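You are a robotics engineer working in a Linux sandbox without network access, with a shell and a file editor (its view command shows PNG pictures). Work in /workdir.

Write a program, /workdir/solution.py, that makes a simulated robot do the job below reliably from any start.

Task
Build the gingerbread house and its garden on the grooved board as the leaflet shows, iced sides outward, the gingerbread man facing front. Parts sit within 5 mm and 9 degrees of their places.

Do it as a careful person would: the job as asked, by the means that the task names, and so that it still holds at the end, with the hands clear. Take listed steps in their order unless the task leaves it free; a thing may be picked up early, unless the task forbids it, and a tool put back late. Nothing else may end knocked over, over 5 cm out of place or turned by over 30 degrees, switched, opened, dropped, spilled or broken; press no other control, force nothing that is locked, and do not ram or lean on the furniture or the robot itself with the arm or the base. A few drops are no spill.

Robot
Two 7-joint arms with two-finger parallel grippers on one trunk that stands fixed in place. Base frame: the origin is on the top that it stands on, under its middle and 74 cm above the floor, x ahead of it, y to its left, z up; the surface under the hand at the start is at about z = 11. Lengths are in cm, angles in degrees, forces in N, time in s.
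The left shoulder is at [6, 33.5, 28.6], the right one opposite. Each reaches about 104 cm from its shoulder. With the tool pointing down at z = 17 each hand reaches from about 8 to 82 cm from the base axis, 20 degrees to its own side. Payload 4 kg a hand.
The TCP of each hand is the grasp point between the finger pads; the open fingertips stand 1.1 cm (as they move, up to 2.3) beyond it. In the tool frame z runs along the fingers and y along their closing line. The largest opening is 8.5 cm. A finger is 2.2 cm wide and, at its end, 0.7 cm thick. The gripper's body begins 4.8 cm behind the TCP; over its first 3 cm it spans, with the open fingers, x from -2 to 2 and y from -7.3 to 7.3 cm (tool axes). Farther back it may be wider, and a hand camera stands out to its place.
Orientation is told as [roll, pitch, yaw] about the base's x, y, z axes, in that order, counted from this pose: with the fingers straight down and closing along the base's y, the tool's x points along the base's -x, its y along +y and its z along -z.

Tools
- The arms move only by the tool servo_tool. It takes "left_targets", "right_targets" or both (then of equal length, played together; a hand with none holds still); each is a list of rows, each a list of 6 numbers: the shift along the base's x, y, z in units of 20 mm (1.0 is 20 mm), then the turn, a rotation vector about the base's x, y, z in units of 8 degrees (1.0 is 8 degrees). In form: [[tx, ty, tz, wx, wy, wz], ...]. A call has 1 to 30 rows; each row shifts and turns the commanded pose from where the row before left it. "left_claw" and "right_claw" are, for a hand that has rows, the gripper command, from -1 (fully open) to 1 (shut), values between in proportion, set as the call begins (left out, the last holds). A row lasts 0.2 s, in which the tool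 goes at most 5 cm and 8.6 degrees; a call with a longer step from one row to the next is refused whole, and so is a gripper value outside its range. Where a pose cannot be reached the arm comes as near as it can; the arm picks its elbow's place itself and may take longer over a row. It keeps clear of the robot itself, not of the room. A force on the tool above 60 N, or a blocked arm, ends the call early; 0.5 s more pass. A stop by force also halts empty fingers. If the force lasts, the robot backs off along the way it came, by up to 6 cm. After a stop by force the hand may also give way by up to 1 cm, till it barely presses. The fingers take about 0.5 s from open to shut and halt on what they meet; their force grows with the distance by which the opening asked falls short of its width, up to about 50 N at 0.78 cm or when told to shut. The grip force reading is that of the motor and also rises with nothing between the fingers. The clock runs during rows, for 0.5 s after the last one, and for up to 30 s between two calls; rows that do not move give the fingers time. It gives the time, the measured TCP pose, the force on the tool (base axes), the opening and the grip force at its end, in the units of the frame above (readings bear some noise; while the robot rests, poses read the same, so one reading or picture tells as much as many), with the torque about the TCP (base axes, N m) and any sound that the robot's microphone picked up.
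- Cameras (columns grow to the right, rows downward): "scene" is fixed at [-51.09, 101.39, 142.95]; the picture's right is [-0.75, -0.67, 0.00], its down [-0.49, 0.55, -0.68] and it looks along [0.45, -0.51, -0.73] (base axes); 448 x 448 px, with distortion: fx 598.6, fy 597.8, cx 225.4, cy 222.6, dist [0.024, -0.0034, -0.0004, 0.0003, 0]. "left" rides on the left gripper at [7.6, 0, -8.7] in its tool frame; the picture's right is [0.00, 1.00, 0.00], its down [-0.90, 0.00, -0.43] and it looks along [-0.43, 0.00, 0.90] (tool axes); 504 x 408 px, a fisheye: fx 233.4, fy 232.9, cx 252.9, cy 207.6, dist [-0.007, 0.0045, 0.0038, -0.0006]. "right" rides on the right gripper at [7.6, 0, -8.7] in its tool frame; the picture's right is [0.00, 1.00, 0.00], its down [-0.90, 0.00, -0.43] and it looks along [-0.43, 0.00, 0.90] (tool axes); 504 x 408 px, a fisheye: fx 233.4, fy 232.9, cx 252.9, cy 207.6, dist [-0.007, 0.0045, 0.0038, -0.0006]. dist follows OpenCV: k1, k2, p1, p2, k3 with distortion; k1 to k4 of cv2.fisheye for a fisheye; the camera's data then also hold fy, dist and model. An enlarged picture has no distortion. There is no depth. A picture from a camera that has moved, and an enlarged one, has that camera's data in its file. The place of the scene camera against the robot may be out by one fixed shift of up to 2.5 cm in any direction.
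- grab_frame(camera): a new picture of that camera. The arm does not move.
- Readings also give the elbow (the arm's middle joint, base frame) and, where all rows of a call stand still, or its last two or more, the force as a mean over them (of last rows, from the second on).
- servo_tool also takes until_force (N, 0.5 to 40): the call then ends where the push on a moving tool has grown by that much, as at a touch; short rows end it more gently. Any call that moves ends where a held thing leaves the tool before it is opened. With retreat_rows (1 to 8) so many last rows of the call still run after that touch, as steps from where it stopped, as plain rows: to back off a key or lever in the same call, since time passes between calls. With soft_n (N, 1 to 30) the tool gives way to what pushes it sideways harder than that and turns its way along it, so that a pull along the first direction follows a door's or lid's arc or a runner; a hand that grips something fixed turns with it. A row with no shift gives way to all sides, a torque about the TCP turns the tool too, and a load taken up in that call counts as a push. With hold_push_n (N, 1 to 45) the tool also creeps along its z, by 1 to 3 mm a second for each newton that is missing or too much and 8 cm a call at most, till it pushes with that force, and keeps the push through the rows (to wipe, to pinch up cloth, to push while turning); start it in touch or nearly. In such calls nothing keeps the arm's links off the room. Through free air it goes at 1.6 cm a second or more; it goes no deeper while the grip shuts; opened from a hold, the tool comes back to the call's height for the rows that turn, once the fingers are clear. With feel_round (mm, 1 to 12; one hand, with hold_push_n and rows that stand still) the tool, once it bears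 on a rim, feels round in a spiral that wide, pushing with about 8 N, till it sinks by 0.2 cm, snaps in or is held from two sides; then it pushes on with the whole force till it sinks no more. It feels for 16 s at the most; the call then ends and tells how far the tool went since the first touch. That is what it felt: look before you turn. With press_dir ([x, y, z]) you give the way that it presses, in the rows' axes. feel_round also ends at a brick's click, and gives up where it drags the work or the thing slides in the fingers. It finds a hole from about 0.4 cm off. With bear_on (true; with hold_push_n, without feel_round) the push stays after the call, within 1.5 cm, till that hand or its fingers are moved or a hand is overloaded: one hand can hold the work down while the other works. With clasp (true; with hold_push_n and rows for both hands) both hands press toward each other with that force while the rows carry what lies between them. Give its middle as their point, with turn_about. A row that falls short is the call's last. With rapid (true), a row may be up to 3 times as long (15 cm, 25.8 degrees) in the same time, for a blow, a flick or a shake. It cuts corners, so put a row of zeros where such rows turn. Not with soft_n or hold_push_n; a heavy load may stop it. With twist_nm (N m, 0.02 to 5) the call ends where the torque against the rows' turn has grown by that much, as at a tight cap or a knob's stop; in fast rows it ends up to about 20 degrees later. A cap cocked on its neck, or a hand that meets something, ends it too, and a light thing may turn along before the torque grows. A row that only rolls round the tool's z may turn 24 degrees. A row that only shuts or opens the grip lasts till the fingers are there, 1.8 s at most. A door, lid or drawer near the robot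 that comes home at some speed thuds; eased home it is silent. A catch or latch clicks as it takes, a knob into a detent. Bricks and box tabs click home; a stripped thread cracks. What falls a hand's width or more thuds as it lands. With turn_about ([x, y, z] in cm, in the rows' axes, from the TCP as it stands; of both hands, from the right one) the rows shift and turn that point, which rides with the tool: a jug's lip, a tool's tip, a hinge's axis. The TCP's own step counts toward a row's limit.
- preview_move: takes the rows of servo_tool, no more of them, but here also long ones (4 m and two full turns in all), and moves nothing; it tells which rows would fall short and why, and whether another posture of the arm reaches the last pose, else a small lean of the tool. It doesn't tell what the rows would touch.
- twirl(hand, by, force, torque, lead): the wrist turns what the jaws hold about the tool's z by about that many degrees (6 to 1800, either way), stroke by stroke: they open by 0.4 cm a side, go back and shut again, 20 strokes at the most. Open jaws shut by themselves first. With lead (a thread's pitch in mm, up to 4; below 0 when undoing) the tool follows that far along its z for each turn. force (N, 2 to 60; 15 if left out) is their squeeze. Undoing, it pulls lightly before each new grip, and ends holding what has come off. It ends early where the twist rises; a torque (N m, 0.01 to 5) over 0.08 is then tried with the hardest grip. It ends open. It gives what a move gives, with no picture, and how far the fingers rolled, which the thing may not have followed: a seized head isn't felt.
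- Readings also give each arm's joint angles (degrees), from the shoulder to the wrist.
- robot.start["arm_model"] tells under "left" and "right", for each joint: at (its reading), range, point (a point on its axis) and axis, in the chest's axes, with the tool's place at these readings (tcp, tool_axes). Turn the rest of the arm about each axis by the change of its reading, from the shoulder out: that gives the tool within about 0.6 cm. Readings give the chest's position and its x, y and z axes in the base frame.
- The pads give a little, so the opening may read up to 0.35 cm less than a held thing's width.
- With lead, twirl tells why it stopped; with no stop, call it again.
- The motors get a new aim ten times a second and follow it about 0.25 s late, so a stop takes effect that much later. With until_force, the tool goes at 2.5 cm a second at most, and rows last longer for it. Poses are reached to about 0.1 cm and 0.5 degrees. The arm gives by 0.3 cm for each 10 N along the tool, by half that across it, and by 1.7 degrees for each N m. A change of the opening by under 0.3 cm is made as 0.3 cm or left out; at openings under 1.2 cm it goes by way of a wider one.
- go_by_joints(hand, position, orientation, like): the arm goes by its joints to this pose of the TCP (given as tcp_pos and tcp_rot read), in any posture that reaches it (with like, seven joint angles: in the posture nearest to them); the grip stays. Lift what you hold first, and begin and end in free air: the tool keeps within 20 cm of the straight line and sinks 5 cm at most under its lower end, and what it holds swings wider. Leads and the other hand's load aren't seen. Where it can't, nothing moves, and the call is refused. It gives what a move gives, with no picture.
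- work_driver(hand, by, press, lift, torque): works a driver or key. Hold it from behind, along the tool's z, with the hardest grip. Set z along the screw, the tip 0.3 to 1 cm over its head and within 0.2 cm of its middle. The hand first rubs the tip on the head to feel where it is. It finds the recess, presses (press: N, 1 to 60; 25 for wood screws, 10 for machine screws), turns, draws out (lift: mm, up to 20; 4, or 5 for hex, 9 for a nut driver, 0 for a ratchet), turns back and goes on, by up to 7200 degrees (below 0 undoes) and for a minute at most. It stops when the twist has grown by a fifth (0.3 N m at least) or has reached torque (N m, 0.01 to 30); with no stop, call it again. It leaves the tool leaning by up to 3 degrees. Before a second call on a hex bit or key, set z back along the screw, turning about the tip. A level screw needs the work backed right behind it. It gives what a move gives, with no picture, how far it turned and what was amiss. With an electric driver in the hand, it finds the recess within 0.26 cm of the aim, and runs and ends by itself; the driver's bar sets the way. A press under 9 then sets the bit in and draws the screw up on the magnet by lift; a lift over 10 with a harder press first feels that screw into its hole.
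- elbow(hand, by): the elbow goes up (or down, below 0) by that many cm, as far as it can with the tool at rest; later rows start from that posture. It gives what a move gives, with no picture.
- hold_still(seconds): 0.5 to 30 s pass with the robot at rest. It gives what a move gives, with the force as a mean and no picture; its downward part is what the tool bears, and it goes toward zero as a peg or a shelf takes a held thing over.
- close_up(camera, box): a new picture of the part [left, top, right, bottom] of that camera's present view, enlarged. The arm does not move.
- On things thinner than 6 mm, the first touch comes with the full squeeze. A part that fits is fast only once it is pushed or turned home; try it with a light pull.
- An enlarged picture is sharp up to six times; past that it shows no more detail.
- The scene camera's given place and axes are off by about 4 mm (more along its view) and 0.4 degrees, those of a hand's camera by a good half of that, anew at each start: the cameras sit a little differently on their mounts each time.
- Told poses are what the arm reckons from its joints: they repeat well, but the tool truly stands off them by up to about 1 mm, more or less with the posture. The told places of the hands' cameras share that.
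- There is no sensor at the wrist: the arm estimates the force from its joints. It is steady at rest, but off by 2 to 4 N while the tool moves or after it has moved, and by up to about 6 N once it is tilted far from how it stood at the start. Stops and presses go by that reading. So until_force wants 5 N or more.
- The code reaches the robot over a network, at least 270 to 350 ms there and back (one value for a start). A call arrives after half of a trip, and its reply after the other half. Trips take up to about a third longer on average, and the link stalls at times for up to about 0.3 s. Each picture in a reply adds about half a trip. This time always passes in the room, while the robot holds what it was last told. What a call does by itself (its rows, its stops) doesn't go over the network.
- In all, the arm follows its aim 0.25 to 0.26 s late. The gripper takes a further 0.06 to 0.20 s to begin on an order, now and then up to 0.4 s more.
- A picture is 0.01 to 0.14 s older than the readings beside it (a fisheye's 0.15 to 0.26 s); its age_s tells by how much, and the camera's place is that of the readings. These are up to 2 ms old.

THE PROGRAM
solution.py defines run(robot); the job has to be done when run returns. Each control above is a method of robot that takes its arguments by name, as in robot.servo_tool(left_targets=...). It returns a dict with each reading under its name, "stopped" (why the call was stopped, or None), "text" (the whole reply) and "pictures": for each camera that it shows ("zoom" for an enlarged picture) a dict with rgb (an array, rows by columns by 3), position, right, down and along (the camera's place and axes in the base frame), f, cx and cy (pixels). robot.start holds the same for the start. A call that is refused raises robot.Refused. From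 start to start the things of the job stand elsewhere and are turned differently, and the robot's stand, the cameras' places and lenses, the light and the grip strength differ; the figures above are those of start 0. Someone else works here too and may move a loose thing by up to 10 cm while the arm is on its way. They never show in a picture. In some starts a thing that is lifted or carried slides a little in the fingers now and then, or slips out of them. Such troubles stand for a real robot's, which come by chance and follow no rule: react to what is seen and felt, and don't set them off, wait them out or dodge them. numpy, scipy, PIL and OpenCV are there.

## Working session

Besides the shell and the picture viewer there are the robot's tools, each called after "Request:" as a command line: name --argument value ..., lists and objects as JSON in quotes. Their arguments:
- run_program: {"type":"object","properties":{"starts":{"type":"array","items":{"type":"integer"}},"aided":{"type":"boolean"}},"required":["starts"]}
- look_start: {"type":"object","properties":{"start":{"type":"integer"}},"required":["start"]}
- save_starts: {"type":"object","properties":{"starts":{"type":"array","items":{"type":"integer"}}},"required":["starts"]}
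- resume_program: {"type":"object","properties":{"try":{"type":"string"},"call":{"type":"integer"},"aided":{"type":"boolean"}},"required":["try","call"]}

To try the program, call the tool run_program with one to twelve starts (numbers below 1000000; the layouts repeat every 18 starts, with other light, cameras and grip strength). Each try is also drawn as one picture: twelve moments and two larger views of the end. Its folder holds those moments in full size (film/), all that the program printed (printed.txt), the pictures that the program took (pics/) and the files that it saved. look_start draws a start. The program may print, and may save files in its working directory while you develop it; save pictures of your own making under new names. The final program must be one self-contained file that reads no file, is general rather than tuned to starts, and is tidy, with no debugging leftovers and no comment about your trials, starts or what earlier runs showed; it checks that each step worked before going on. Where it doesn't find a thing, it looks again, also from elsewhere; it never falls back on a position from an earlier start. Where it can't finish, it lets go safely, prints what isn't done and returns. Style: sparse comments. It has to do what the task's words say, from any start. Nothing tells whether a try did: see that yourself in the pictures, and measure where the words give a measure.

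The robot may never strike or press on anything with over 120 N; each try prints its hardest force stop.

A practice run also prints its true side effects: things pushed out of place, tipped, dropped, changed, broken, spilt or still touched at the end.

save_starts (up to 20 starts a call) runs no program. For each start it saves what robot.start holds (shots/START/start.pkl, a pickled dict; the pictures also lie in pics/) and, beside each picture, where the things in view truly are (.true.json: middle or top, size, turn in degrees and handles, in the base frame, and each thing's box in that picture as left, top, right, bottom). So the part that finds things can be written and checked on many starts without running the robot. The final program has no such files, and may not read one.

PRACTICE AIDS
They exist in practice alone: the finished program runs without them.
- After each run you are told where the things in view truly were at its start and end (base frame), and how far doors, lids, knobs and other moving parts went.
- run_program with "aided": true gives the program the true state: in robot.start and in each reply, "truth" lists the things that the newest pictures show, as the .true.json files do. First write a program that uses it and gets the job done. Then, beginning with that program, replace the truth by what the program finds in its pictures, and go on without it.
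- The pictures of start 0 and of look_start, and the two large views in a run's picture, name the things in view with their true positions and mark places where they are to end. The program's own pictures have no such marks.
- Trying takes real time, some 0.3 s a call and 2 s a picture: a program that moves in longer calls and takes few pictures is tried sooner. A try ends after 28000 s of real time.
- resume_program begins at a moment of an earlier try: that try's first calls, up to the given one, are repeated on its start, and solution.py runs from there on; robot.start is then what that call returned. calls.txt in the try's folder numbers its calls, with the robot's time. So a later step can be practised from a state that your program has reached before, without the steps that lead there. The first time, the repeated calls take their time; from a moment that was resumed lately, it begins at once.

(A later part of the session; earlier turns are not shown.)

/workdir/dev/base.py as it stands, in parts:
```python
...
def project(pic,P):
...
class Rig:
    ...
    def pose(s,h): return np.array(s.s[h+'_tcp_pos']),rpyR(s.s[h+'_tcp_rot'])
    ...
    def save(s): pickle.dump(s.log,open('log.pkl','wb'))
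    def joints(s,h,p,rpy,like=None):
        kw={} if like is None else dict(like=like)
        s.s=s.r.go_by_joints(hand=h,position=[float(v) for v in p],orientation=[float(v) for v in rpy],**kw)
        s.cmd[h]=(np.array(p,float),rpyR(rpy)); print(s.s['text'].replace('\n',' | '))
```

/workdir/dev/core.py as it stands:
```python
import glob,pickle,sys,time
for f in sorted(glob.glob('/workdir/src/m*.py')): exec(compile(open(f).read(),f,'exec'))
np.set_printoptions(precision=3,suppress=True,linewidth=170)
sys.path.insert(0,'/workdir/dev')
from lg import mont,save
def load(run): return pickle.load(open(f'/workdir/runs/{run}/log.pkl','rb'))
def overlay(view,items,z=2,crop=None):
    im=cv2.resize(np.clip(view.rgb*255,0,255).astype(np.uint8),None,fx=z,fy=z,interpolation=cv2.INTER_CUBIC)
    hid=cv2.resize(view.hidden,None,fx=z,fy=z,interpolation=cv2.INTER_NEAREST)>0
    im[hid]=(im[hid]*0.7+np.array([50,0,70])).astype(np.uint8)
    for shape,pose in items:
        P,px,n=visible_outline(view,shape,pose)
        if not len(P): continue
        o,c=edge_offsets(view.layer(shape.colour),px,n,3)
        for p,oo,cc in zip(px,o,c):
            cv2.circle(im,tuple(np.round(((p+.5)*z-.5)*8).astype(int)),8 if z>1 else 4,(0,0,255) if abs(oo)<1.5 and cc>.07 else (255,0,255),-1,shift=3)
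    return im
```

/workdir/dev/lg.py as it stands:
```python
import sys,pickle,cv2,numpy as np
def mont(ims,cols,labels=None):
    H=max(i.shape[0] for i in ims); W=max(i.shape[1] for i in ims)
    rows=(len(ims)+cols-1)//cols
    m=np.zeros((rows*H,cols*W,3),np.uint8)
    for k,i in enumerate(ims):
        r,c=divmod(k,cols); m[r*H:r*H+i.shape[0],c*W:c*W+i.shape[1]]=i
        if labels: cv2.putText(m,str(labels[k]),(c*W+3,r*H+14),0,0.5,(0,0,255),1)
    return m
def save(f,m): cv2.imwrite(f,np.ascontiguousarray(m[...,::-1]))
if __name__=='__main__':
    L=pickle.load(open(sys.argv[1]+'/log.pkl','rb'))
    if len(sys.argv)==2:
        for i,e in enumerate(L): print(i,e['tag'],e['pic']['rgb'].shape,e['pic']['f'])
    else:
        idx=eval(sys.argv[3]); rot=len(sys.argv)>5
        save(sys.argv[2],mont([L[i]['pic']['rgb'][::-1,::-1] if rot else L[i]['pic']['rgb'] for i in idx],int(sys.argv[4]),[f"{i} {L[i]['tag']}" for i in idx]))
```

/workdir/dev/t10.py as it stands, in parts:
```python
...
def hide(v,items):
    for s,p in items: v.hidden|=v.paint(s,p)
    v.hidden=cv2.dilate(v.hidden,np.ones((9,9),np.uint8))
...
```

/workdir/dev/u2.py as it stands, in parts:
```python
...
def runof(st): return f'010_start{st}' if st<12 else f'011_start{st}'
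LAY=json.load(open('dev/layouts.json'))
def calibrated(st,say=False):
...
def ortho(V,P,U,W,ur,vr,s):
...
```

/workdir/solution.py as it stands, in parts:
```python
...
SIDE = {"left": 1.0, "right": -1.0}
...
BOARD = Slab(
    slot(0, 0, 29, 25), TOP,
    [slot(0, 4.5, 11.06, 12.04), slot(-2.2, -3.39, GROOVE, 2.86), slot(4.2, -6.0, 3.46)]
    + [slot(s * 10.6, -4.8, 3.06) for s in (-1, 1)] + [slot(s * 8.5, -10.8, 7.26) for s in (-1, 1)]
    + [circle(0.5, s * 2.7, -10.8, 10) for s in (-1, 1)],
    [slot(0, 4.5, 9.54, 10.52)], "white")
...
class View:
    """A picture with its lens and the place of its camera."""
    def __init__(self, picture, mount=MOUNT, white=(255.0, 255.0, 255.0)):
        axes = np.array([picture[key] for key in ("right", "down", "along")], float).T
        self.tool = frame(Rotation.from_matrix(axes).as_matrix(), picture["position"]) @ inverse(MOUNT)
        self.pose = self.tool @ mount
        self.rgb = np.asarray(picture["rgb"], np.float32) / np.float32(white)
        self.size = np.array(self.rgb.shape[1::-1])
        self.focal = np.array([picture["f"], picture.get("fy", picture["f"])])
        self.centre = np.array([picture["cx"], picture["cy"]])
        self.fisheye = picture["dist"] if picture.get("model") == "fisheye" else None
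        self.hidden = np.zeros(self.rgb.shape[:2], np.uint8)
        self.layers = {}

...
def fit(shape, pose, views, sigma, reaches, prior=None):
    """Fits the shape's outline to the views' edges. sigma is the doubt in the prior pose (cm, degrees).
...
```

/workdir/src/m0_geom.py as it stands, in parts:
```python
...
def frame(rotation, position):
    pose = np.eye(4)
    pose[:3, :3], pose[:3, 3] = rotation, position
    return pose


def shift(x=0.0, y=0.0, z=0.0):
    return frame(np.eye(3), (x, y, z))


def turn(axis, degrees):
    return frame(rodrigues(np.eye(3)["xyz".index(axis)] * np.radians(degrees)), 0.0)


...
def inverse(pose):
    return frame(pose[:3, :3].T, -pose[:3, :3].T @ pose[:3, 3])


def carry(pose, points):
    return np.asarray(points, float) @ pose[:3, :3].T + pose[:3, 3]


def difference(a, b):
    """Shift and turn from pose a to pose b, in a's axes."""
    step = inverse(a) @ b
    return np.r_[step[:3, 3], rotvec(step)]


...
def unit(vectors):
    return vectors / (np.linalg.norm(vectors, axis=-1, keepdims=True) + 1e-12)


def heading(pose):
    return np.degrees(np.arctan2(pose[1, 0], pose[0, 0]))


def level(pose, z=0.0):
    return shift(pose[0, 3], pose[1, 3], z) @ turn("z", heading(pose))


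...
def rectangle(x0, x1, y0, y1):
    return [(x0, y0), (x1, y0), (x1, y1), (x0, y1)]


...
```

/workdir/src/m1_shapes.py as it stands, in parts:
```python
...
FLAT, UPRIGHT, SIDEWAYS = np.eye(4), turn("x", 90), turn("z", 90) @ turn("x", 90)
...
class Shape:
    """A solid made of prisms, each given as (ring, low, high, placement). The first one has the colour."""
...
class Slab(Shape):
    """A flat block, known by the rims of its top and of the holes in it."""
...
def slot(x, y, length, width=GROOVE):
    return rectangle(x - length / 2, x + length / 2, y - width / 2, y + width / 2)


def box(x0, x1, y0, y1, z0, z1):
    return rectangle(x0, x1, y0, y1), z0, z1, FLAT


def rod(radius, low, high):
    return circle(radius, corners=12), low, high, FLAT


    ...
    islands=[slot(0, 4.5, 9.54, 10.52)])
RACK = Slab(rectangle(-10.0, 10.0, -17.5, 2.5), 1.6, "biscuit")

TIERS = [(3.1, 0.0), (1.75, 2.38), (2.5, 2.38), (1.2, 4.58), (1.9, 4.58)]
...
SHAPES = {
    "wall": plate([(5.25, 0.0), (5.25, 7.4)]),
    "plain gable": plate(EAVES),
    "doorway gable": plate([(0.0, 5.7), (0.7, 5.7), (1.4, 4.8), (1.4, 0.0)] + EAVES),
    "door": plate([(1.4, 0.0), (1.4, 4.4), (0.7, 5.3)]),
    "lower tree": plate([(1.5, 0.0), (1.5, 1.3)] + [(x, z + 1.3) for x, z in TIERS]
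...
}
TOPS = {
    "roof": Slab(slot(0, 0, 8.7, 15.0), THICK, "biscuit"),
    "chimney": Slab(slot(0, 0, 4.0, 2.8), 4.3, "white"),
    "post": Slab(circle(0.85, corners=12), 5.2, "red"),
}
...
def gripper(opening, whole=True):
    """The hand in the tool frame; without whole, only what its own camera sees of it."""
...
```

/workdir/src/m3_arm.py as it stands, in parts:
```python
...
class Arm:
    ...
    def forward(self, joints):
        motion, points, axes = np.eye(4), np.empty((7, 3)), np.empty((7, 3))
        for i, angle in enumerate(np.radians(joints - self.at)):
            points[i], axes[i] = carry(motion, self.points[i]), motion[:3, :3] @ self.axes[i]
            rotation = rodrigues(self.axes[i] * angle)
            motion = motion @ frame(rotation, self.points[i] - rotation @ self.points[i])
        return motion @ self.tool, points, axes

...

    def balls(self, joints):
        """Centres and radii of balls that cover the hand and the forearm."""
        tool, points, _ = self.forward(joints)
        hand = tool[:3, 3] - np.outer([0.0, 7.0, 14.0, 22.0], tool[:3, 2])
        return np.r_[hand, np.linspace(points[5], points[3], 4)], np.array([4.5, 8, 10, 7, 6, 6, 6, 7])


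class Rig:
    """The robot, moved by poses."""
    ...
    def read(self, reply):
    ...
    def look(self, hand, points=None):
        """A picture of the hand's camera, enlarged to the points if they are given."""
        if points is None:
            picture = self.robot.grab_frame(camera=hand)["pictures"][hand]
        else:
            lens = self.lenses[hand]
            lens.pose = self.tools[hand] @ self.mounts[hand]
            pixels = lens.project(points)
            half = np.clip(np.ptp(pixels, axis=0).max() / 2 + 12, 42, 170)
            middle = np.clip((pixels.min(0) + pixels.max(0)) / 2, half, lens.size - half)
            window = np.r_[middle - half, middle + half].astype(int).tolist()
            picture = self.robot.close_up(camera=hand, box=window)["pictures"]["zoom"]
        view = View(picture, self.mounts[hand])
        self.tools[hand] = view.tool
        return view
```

View /workdir/dev/a.png

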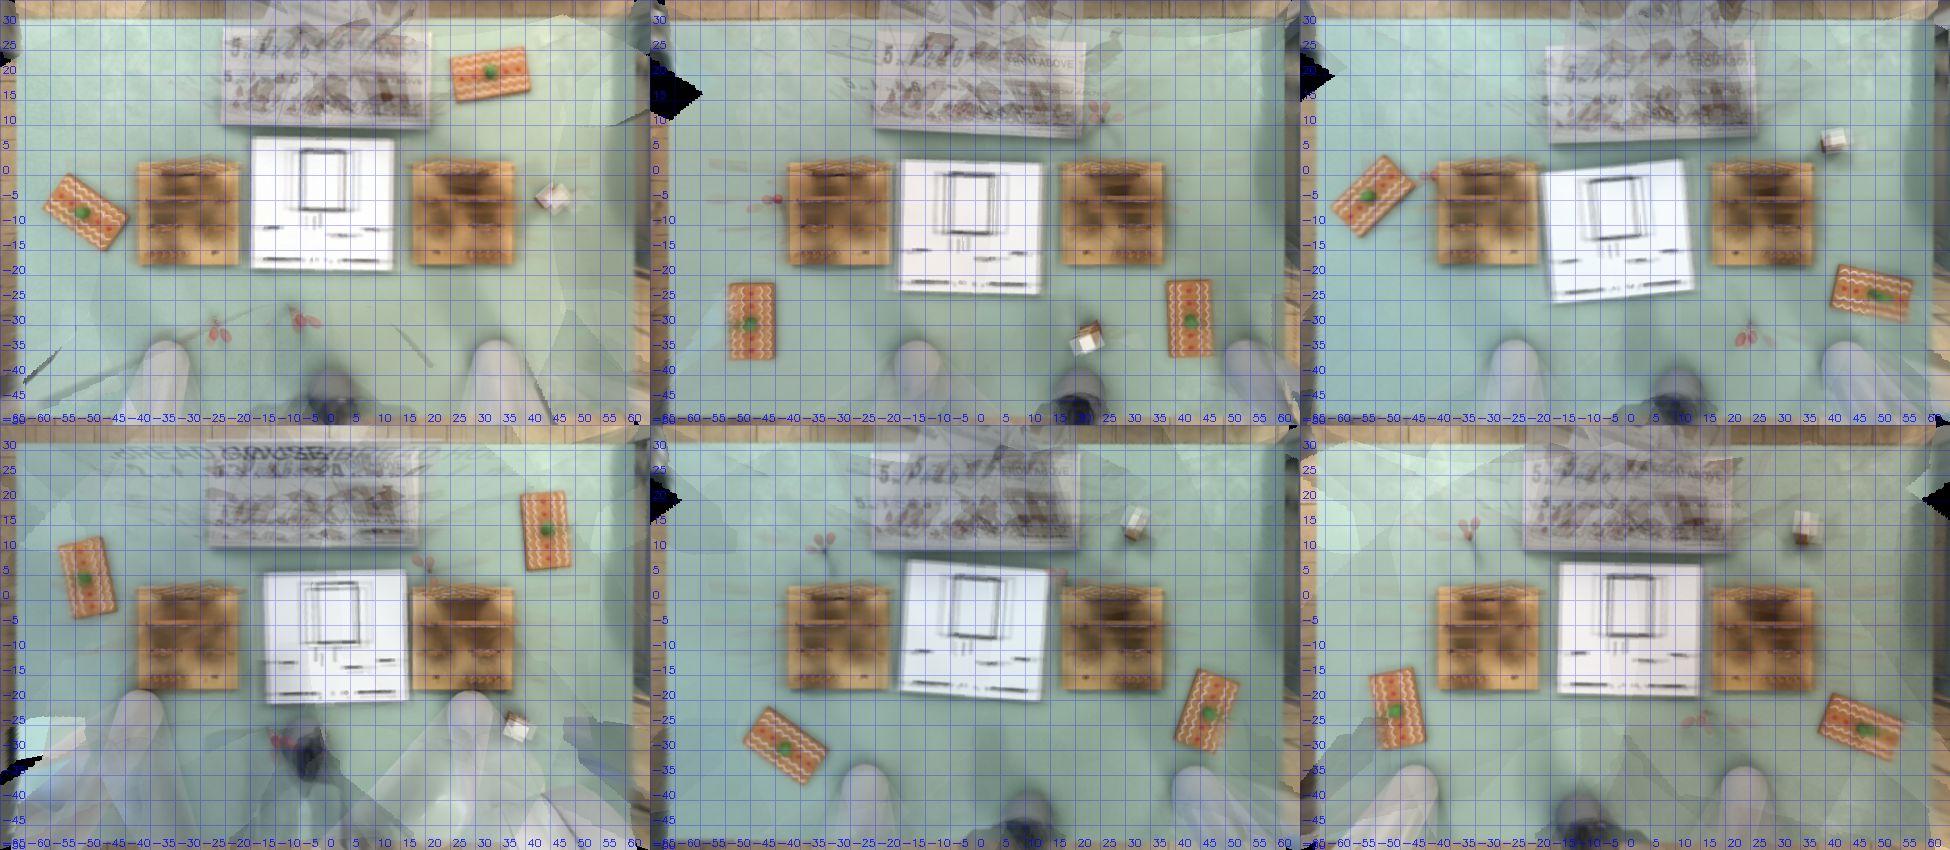

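```bash
cd /workdir; cat > dev/u3.py <<'E'
from u2 import *
L=load('004_start11'); B=shift(37.4,6.7)@turn('z',-97)
for off in (0,-.5,.5):
    print('off',off)
    ref=None
    for i in range(11,17):
        v=View(L[i]['pic']); v.centre=v.centre+off; v.own=[(gripper(8.5,False),v.tool)]; v.hide([])
        if ref is None: ref=fit(BOARD,B,[v],[1,1,1,1,1,2],[1,.6,.4,.25,.2]).pose
        r=fit(BOARD,ref,[v],[1,1,.001,.001,.001,.001],[.3,.2,.1]); print(i,round(v.focal[0]),r.found,r.expected,difference(ref,r.pose)[:2])
ims=[]
for st,k in ((7,4),(7,2),(1,3),(1,5),(0,4),(16,5),(14,4),(9,5)):
    V,B,R,L=calibrated(st); v=V[k]; v.hidden=v.rim
    d=unit(-v.pose[:3,3]*[1,1,0]); print(st,k,v.pose[:3,3])
    ims.append(ortho([v],[0,0,0],np.cross(d,[0,0,1]),[0,0,1],(-14,14),(-8,36),14))
save('dev/a.png',mont(ims,4))
E
python3 dev/u3.py
```

```text
off 0
11 233 672 672 [ 0. -0.]
12 375 675 676 [-0.09   0.044]
13 822 262 264 [-0.08  0.03]
14 824 262 262 [-0.113  0.021]
15 821 229 229 [-0.083  0.068]
16 822 232 233 [-0.127  0.064]
off -0.5
11 233 672 672 [ 0. -0.]
12 375 675 675 [-0.052  0.013]
13 822 259 265 [-0.01  -0.024]
14 824 261 261 [-0.049 -0.029]
15 821 228 228 [-0.023  0.014]
16 822 232 233 [-0.064  0.005]
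off 0.5
11 233 672 672 [0. 0.]
12 375 676 676 [-0.129  0.075]
13 822 264 264 [-0.153  0.083]
14 824 262 262 [-0.178  0.072]
15 821 229 229 [-0.144  0.121]
16 822 227 234 [-0.19   0.128]
7 4 [21.714 32.455 36.955]
7 2 [21.367 18.111 40.527]
1 3 [36.422 -1.041 40.721]
1 5 [ 36.657 -15.458  37.097]
0 4 [36.402 36.992 36.29 ]
16 5 [ 36.366 -45.643  36.874]
14 4 [21.718 32.369 37.021]
9 5 [ 36.528 -25.44   36.646]
```

View /workdir/dev/a.png

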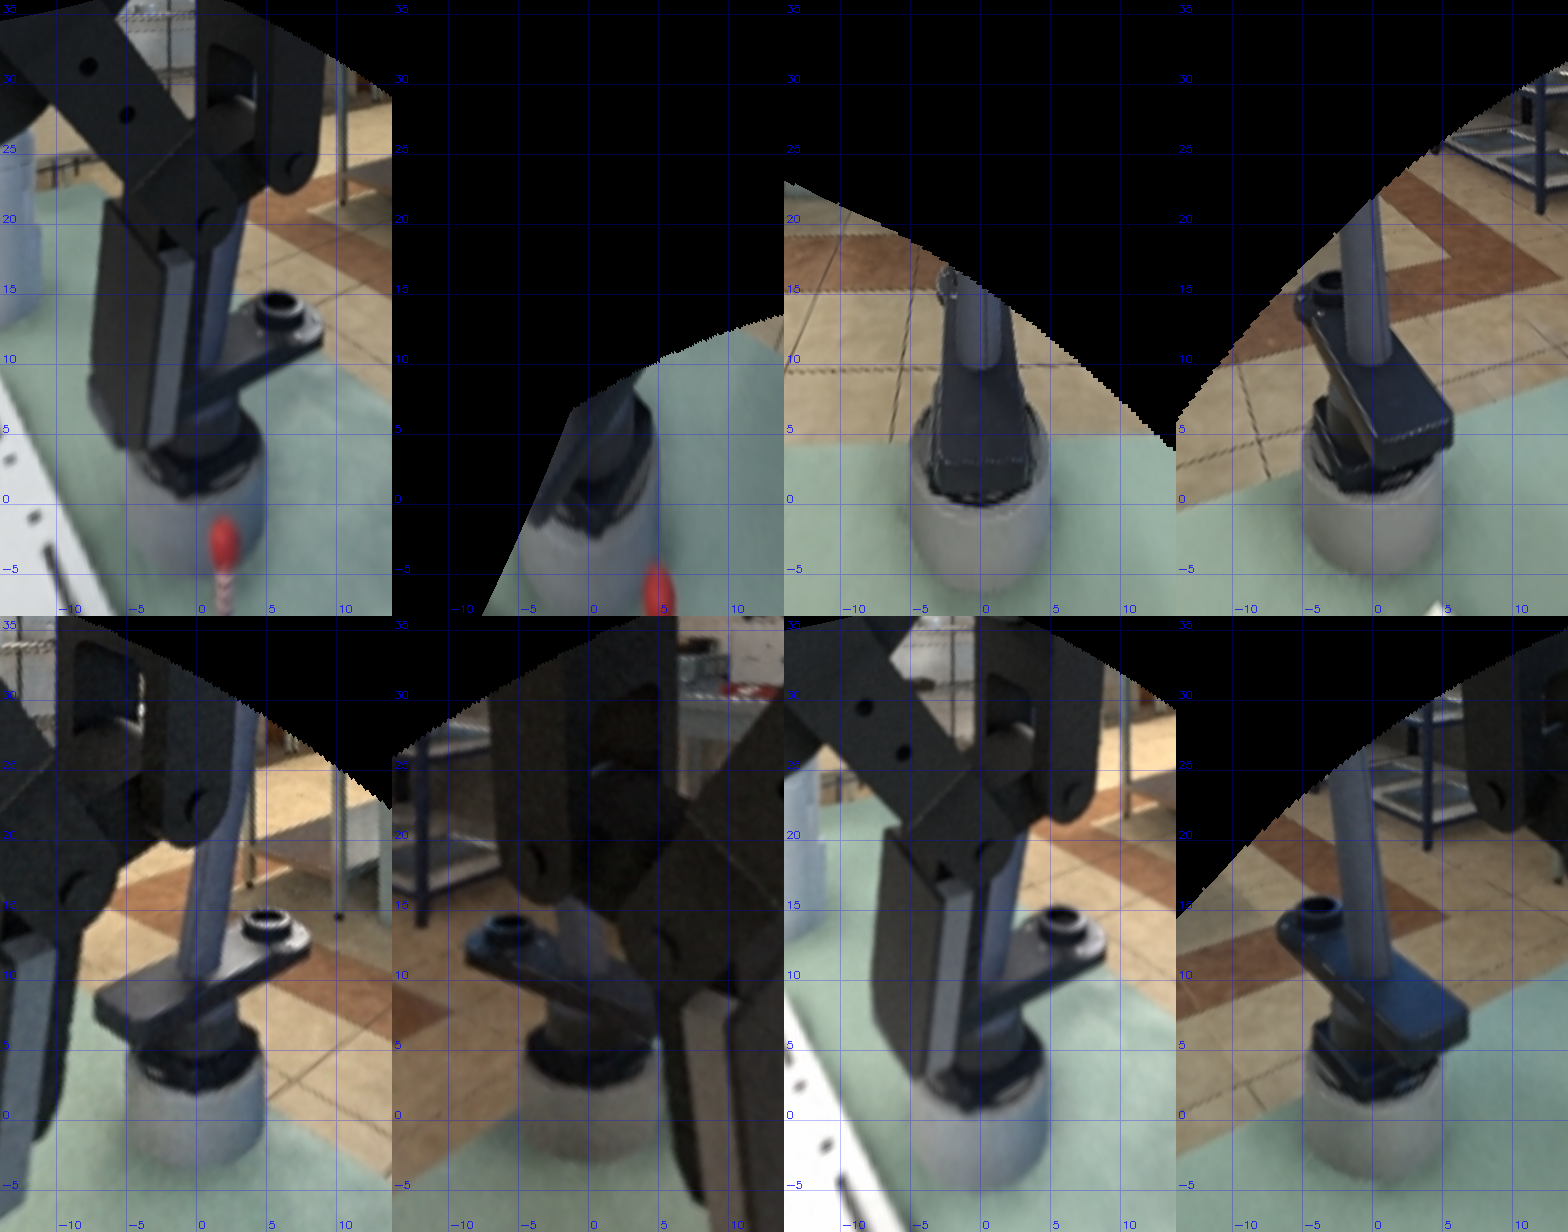

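```bash
cd /workdir; python3 - <<'E'
s=open('src/m2_vision.py').read()
s=s.replace('np.array([picture["cx"], picture["cy"]])','np.array([picture["cx"], picture["cy"]]) - 0.5')
open('src/m2_vision.py','w').write(s)
s=open('src/m1_shapes.py').read()
s=s.replace('''RACK = Slab(rectangle(-10.0, 10.0, -17.5, 2.5), 1.6, "biscuit")
''','''RACK = Shape([box(-9.95, 9.95, -17.45, 2.45, 0.0, 1.6)])
LEAFLET = Shape([([(0.0, 0.0), (18.5, 0.0), (18.5, 26.8), (17.6, 26.8)], -21.2, 21.2, SIDEWAYS)])
MAST = Shape([rod(5.1, 0.0, 6.0), box(-10.0, 7.5, -3.2, 3.2, 6.0, 13.0), rod(2.5, 13.0, 60.0)])
COLUMN = Shape([rod(4.9, 0.0, 20.0), rod(7.2, 20.0, 34.0)])
UPPER_ARM = Shape([rod(5.5, 0.0, 42.0)])
''')
s=s.replace('''TOPS = {
''','''TOPS = {
    "rack": Slab(slot(0, -7.5, 19.9, 19.9), 1.6, "biscuit"),
    "leaflet": Slab(slot(0, 8.5, 42.0, 17.0), 0.2, "red"),
''')
open('src/m1_shapes.py','w').write(s)
s=open('src/m3_arm.py').read()
s=s.replace('''    def balls(self''','''    def links_in_view(self, joints):
        points = self.forward(joints)[1]
        along = unit(points[3] - points[1])
        across = unit(np.cross(along, [1.0, 0.0, 0.01]))
        upper_arm = frame(np.c_[across, np.cross(along, across), along], points[1])
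        return [(COLUMN, shift(*self.points[0, :2])), (UPPER_ARM, upper_arm)]

    def balls(self''')
s=s.replace('''        self.tools[hand] = view.tool
        return view
''','''        self.tools[hand] = view.tool
        view.own = self.body(hand)
        return view.hide([])

    def body(self, camera):
        """The solids of the robot that can come into that hand's pictures."""
        hands = [(gripper(round(float(self.opening[hand]), 1), hand != camera), self.tools[hand]) for hand in HANDS]
        return hands + [link for hand in HANDS for link in self.arms[hand].links_in_view(self.joints[hand])]
''')
open('src/m3_arm.py','w').write(s)
E
cat > src/m4_scene.py <<'E'


# ---------------------------------------------------------------- scene

ON_BOTH_RACKS = [("wall", 3.2, -5.0), ("lower tree", -4.6, -10.0), ("upper tree", 4.6, -10.0), ("fence", 4.0, -15.0)]
ON_RACK = {"left": [("doorway gable", 0.0, 0.0), ("door", -6.8, -5.0)] + ON_BOTH_RACKS,
           "right": [("plain gable", 0.0, 0.0), ("man", -6.2, -5.0)] + ON_BOTH_RACKS}
LOOSE = {"roof": 2, "chimney": 1, "post": 2}
LEAST_CONTRAST = {"roof": 0.15, "chimney": 0.08, "post": 0.12}
STANDING = [1.0, 1.0, 0.03, 0.1, 0.1, 4.0]


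class Part:
    def __init__(self, kind, pose, rack=None):
        self.kind, self.shape, self.pose, self.rack = kind, SHAPES[kind], pose, rack
        self.place = None


class Scene:
    """What stands where on the table."""

    def __init__(self, arms):
        self.robot = [(MAST, np.eye(4))] + [(COLUMN, shift(*arm.points[0, :2])) for arm in arms.values()]
        self.board, self.leaflet, self.racks, self.parts = None, None, {}, []

    def part_solids(self, *without):
        return [(part.shape, part.pose) for part in self.parts if part not in without]

    def solids(self, *without):
        fixed = [(BOARD, self.board), (LEAFLET, self.leaflet)] + [(RACK, pose) for pose in self.racks.values()]
        return self.robot + fixed + self.part_solids(*without)

    def table(self):
        x, y = np.mean([pose[:2, 3] for pose in self.racks.values()], axis=0)
        return np.array([x - 49.0, x + 31.0, y - 61.7, y + 61.7])

    def waiting(self, kind):
        return [part for part in self.parts if part.kind == kind and part.place is None]

    def missing(self, kind):
        return LOOSE[kind] - sum(part.kind == kind for part in self.parts)

    def find_fixtures(self, views):
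        """Finds the board and the racks roughly; tells whether they were all seen."""
        (contrast, board), = search(BOARD, views, (10, 55, -30, 35), np.arange(-116.0, -63.0, 2.0))
        self.board = level(fit(BOARD, board, views, STANDING, [0.8, 0.5, 0.3]).pose)
        contrasts = [contrast]
        for hand in HANDS:
            x, y = self.board[:2, 3] + [10.0, SIDE[hand] * 30.0]
            (contrast, self.racks[hand]), = search(
                TOPS["rack"], views, (x - 12, x + 12, y - 10, y + 10), np.arange(-96.0, -83.0, 3.0))
            contrasts.append(contrast)
        return min(contrasts) > 0.1

    def measure_fixtures(self, views):
        self.parts = [Part(kind, self.racks[hand] @ shift(-SIDE[hand] * outward, back, 0.4), hand)
                      for hand in HANDS for kind, outward, back in ON_RACK[hand]]
        for hand in HANDS:
            self.measure_rack(hand, views, STANDING, [1.0, 0.6, 0.4, 0.3])
        x0, x1, y0, y1 = self.table()
        for view in views:
            view.hide([(BOARD, self.board), *((RACK, pose) for pose in self.racks.values()), *self.part_solids()])
        region = (x1 - 30, x1 - 12, (y0 + y1) / 2 - 12, (y0 + y1) / 2 + 12)
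        (_, self.leaflet), = search(TOPS["leaflet"], views, region, np.arange(-100.0, -79.0, 1.0))

    def measure_rack(self, hand, views, doubt, reaches):
        seen = fit(RACK, self.racks[hand], [view.hide(self.part_solids()) for view in views], doubt, reaches)
        if seen.found > 30 and seen.share > 0.5:
            change = level(seen.pose) @ inverse(self.racks[hand])
            self.racks[hand] = level(seen.pose)
            for part in self.parts:
                if part.rack == hand:
                    part.pose = change @ part.pose

    def find_loose(self, kind, views, region, count):
        """Adds up to so many parts of that kind that stand in the region."""
        top, shape = TOPS[kind], TOPS[kind] if kind == "chimney" else SHAPES[kind]
        alike = [solid for solid in self.solids() if kind != "post" or solid[0] not in (BOARD, RACK, MAST)]
        for view in views:
            view.hide(alike, 1)
        yaws = np.arange(0.0, 180.0, {"roof": 6.0, "chimney": 15.0, "post": 180.0}[kind])
        found = []
        for contrast, pose in search(top, views, region, yaws, count + 3):
            if contrast > LEAST_CONTRAST[kind] and len(found) < count:
                seen = fit(shape, pose, views, STANDING, [0.7, 0.4, 0.25])
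                if seen.found >= 12 and seen.share > 0.55:
                    found.append(Part(kind, level(seen.pose)))
        self.parts += found
        return found
E
cat > dev/u4.py <<'E'
from core import *
from u2 import runof,LAY,ortho
import core
_fit,_search=fit,search
notes=[]
def fit2(shape,*a,**k):
    r=_fit(shape,*a,**k); notes.append(f'({r.found}/{r.expected})'); return r
def search2(*a,**k):
    r=_search(*a,**k); notes.append('['+' '.join(f'{c:.2f}' for c,p in r)+']'); return r
core.fit,core.search=fit2,search2
def survey(st):
    L=load(runof(st)); start=pickle.load(open(f'shots/{st}/start.pkl','rb'))
    class Rb: pass
    Rb.start=start; rig=Rig(Rb); V=[]
    for i,e in enumerate(L):
        v=View(e['pic']); rig.tools,rig.joints=e['tools'],e['joints']; rig.tools[HANDS[i%2]]=v.tool; v.own=rig.body(HANDS[i%2]); V.append(v.hide([]))
    sc=Scene(rig.arms); t=[time.time()]
    assert sc.find_fixtures(V[:2]); t.append(time.time())
    M,sc.board=calibrate({'left':V[::2],'right':V[1::2]},sc.board)
    for i,v in enumerate(V): v.pose=v.tool@M[HANDS[i%2]]
    notes.clear(); sc.measure_fixtures(V); t.append(time.time())
    for k,n in LOOSE.items(): sc.find_loose(k,V,sc.table()+[1,-1,1,-1],n); t.append(time.time())
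    return sc,V,np.diff(t)
if __name__=='__main__':
    ims=[]; out={}
    for st in (eval(sys.argv[1]) if len(sys.argv)>1 else range(18)):
        sc,V,t=survey(st); errs=[]
        for p in sc.parts:
            c=carry(p.pose,p.shape.middle); d=min(np.hypot(*(c[:2]-x['centre'][:2])) for x in LAY[str(st)] if p.kind.split()[0] in x['name']) if p.kind!='chimney' else 9
            if d<2 and ('gable' in p.kind or not p.rack): errs.append(d)
        print(st,''.join(notes),{k:sc.missing(k) for k in LOOSE if sc.missing(k)},np.round(errs,2),f'{t.sum():.1f}s')
        x0,x1,y0,y1=sc.table()
        for v in V: v.hide([])
        im=ortho(V,[x0,y1,0],[0,-1,0],[1,0,0],(0,124),(0,80),3.2)
        for s,p in sc.solids():
            c=carry(p,s.corners); h=cv2.convexHull(np.int32(np.c_[(y1-c[:,1])*3.2,(80-(c[:,0]-x0))*3.2]*8)); cv2.polylines(im,[h],True,(255,0,255),1,shift=3)
        ims.append(im); out[st]=dict(board=sc.board,leaflet=sc.leaflet,racks=sc.racks,parts=[(p.kind,p.pose,p.rack) for p in sc.parts])
    if len(out)==18: pickle.dump(out,open('dev/scenes.pkl','wb'))
    save('dev/a.png',mont(ims,4,list(out)))
E
python3 dev/u4.py
```

```text
0 (1071/1165)(1034/1188)[0.03][0.24 0.23 0.11 0.10 0.08](685/693)(653/663)[0.39 0.16 0.13 0.12](117/127)[0.30 0.30 0.03 0.03 0.03](113/149)(130/200) {} [0.15 0.08 0.09 0.08 0.26] 3.0s
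1 (1022/1084)(1118/1178)[0.03][0.26 0.23 0.10 0.08 0.08](868/901)(822/847)[0.40 0.14 0.13 0.12](100/100)[0.39 0.35 0.03 0.03 0.02](75/101)(161/195) {} [0.22 0.04 0.4  0.29 0.02] 2.4s
2 (1141/1141)(934/1155)[0.03][0.24 0.22 0.09 0.08 0.08](702/707)(748/750)[0.35 0.12 0.12 0.11](90/103)[0.32 0.31 0.03 0.02 0.02](119/160)(118/202) {} [0.07 0.17 0.1  0.06 0.06] 2.9s
3 (1121/1180)(1038/1189)[0.03][0.21 0.21 0.08 0.08 0.08](637/643)(699/717)[0.33 0.15 0.13 0.13](145/150)[0.34 0.30 0.03 0.02 0.02](109/200)(130/207) {'post': 1} [0.06 0.22 0.12 0.06] 2.4s
4 (960/1150)(1145/1168)[0.03][0.24 0.22 0.11 0.09 0.08](591/596)(673/678)[0.37 0.10 0.09 0.09](150/150)[0.33 0.30 0.03 0.03 0.02](159/212)(112/172) {} [0.05 0.21 0.22 0.12 0.19] 2.8s
5 (1012/1174)(1131/1166)[0.03][0.22 0.21 0.11 0.10 0.07](655/657)(566/594)[0.41 0.15 0.15 0.12](131/131)[0.37 0.30 0.02 0.02 0.02](66/102)(146/215) {} [0.13 0.09 0.16 0.11 0.23] 2.6s
6 (1094/1139)(965/1144)[0.03][0.21 0.21 0.10 0.10 0.08](649/661)(521/542)[0.35 0.14 0.14 0.13](100/112)[0.32 0.30 0.03 0.02 0.02](123/200)(83/198) {'post': 1} [0.21 0.08 0.18 0.17] 2.3s
7 (1025/1027)(713/957)[0.03][0.23 0.22 0.08 0.08 0.07](767/801)(761/775)[0.40 0.16 0.14 0.14](42/45)[0.33 0.23 0.03 0.03 0.03](152/213)(106/170) {} [0.07 0.22 0.21 0.11 0.12] 2.2s
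8 (1159/1163)(924/1165)[0.03][0.23 0.22 0.10 0.08 0.08](750/755)(635/649)[0.36 0.13 0.11 0.09](98/102)[0.31 0.29 0.03 0.02 0.02](150/214)(80/172) {'post': 1} [0.08 0.26 0.09 0.11] 2.2s
9 (1119/1156)(1064/1173)[0.03][0.23 0.22 0.10 0.09 0.09](843/848)(804/827)[0.38 0.13 0.13 0.12](147/150)[0.34 0.32 0.03 0.02 0.02](165/211)(100/191) {'post': 1} [0.18 0.11 0.13 0.1 ] 2.2s
10 (1085/1148)(1127/1147)[0.03][0.22 0.20 0.09 0.08 0.07](655/664)(660/671)[0.29 0.12 0.11 0.11](97/97)[0.32 0.29 0.03 0.03 0.03](134/210)(97/192) {'post': 1} [0.1  0.1  0.14 0.15] 2.2s
11 (1112/1173)(1124/1164)[0.03][0.22 0.20 0.08 0.08 0.08](778/795)(551/554)[0.36 0.15 0.11 0.11](116/116)[0.37 0.34 0.03 0.03 0.02](125/156)(118/213) {} [0.06 0.11 0.17 0.13 0.04] 2.2s
12 (1013/1158)(1071/1167)[0.03][0.23 0.22 0.10 0.10 0.08](941/950)(748/765)[0.34 0.11 0.10 0.10](146/150)[0.34 0.34 0.03 0.02 0.02](97/171)(100/197) {'post': 1} [0.21 0.05 0.24 0.22] 2.2s
13 (1141/1151)(1124/1147)[0.03][0.23 0.22 0.10 0.09 0.08](504/512)(727/732)[0.35 0.12 0.11 0.11](89/90)[0.33 0.27 0.03 0.03 0.03](137/195)(71/129) {} [0.1  0.11 0.13 0.14 0.23] 2.2s
14 (1010/1029)(839/924)[0.03][0.23 0.22 0.09 0.09 0.08](534/537)(611/624)[0.37 0.14 0.13 0.12](149/150)[0.34 0.31 0.04 0.03 0.03](117/161)(136/206) {} [0.16 0.1  0.18 0.09 0.07] 2.3s
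15 (1074/1087)(1158/1170)[0.03][0.24 0.23 0.09 0.09 0.08](664/665)(626/667)[0.35 0.17 0.14 0.13](134/137)[0.32 0.30 0.04 0.04 0.03](114/179)(107/149) {} [0.23 0.09 0.21 0.18 0.15] 3.0s
16 (1179/1180)(1080/1178)[0.03][0.24 0.21 0.10 0.09 0.09](801/809)(812/816)[0.30 0.14 0.14 0.12](118/120)[0.34 0.33 0.04 0.03 0.03](129/213)(141/214) {} [0.05 0.21 0.11 0.09 0.11] 3.4s
17 (1129/1140)(1108/1161)[0.03][0.24 0.24 0.09 0.09 0.08](710/716)(673/695)[0.33 0.16 0.14 0.12](97/99)[0.32 0.31 0.03 0.03 0.03](139/214)(139/215) {} [0.12 0.16 0.18 0.21 0.21] 3.0s
```

View /workdir/dev/a.png

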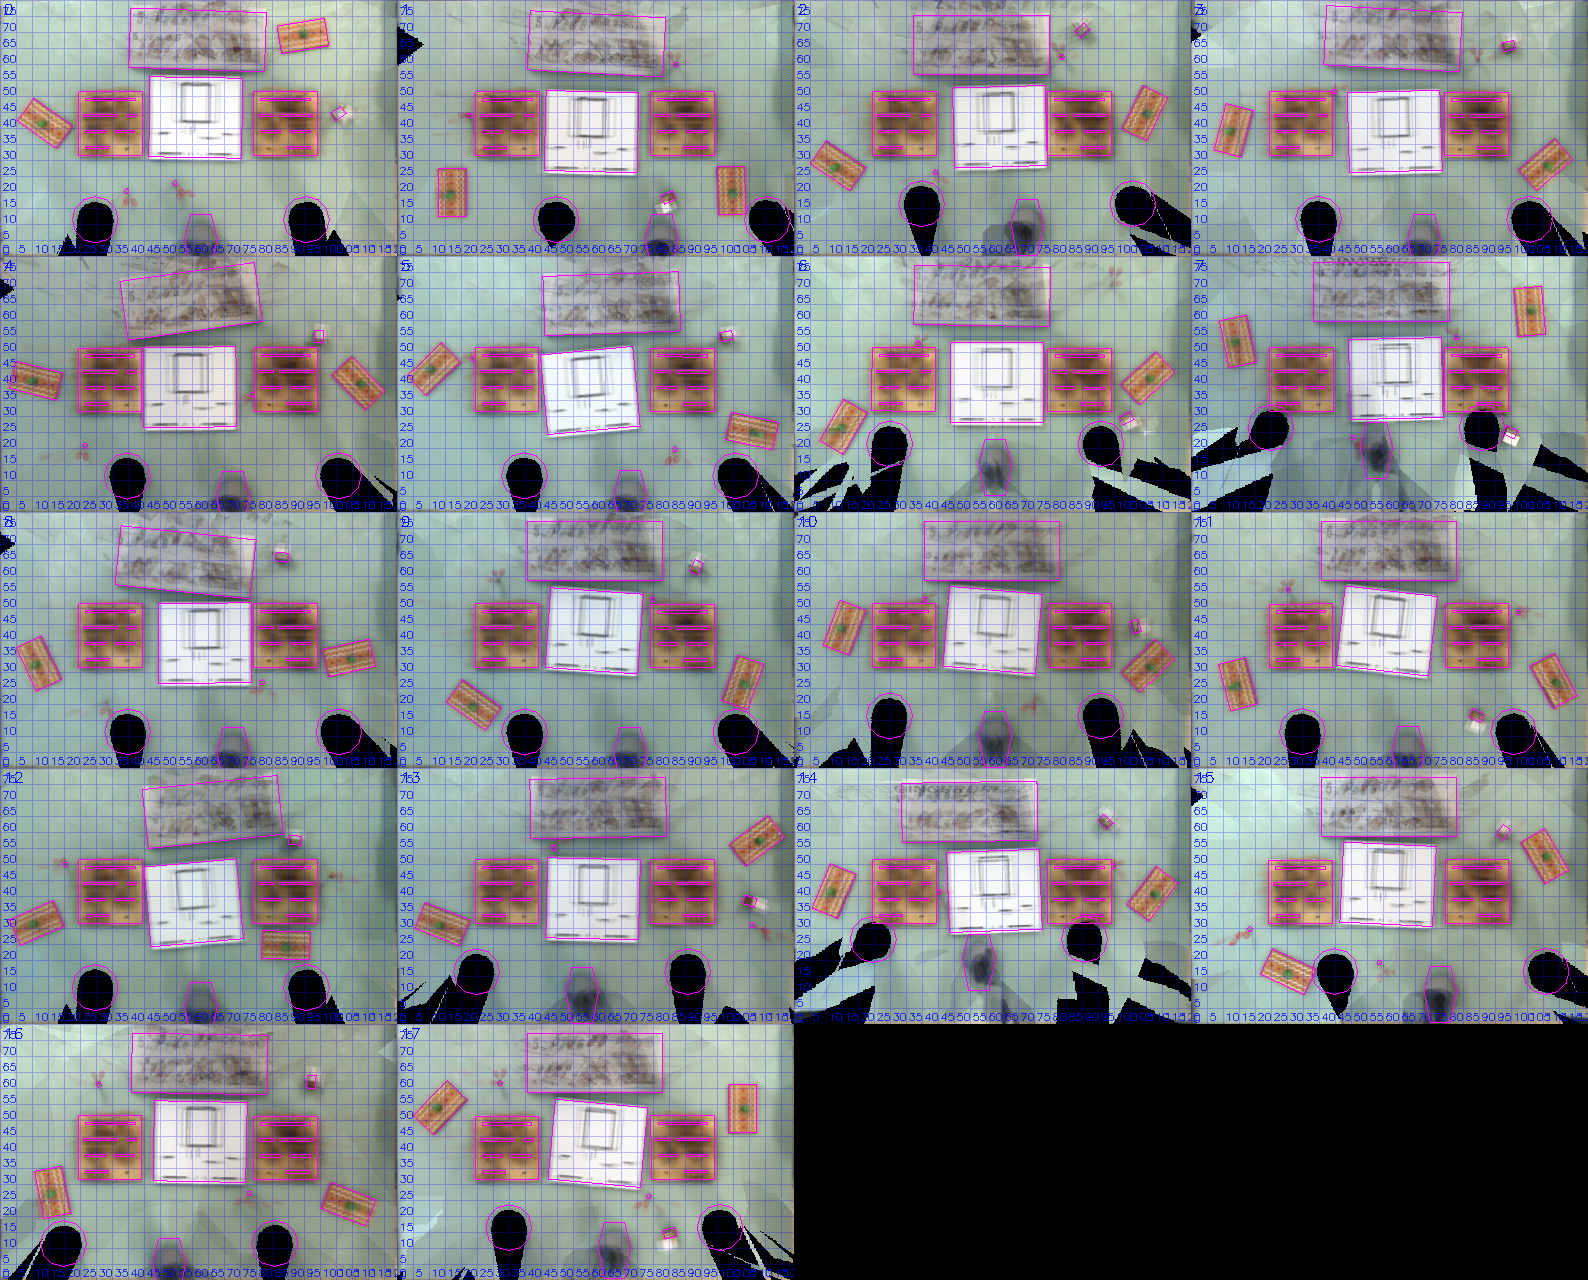

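```bash
cd /workdir; python3 - <<'E'
s=open('src/m4_scene.py').read()
s=s.replace('''LEAST_CONTRAST = {"roof": 0.15, "chimney": 0.08, "post": 0.12}''','''LEAST_CONTRAST = {"roof": 0.14, "chimney": 0.2, "post": 0.14}
LEAST_SHARE = {"roof": 0.7, "chimney": 0.65, "post": 0.3}''')
s=s.replace("seen.share > 0.55","seen.share > LEAST_SHARE[kind]")
open('src/m4_scene.py','w').write(s)
E
cat > dev/u5.py <<'E'
from u4 import *
ims=[];E=[]
for st in range(18):
    sc,V,t=survey(st); T={t['name']:t for t in LAY[str(st)]}
    E.append(np.r_[sc.racks['left'][:2,3]-T['doorway gable']['centre'][:2],heading(sc.racks['left'])+90,sc.racks['right'][:2,3]-T['plain gable']['centre'][:2],heading(sc.racks['right'])+90])
    if st in (4,8,12,13):
        for k in (0,1,4):
            v=V[k].hide([]); im=(v.rgb*255).astype(np.uint8).copy()
            for f in LEAFLET.faces: cv2.polylines(im,[np.int32(v.project(carry(sc.leaflet,f))*8)],True,(255,0,255),1,shift=3)
            ims.append(im)
print(np.mean(E,0),np.std(E,0))
save('dev/a.png',mont(ims,3))
E
python3 dev/u5.py; python3 dev/u4.py | grep -c "{}"; python3 dev/u5.py >/dev/null
```

```text
[ 0.014 -0.048 -0.031  0.022  0.079  0.055] [0.089 0.093 0.184 0.098 0.073 0.186]
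18
```

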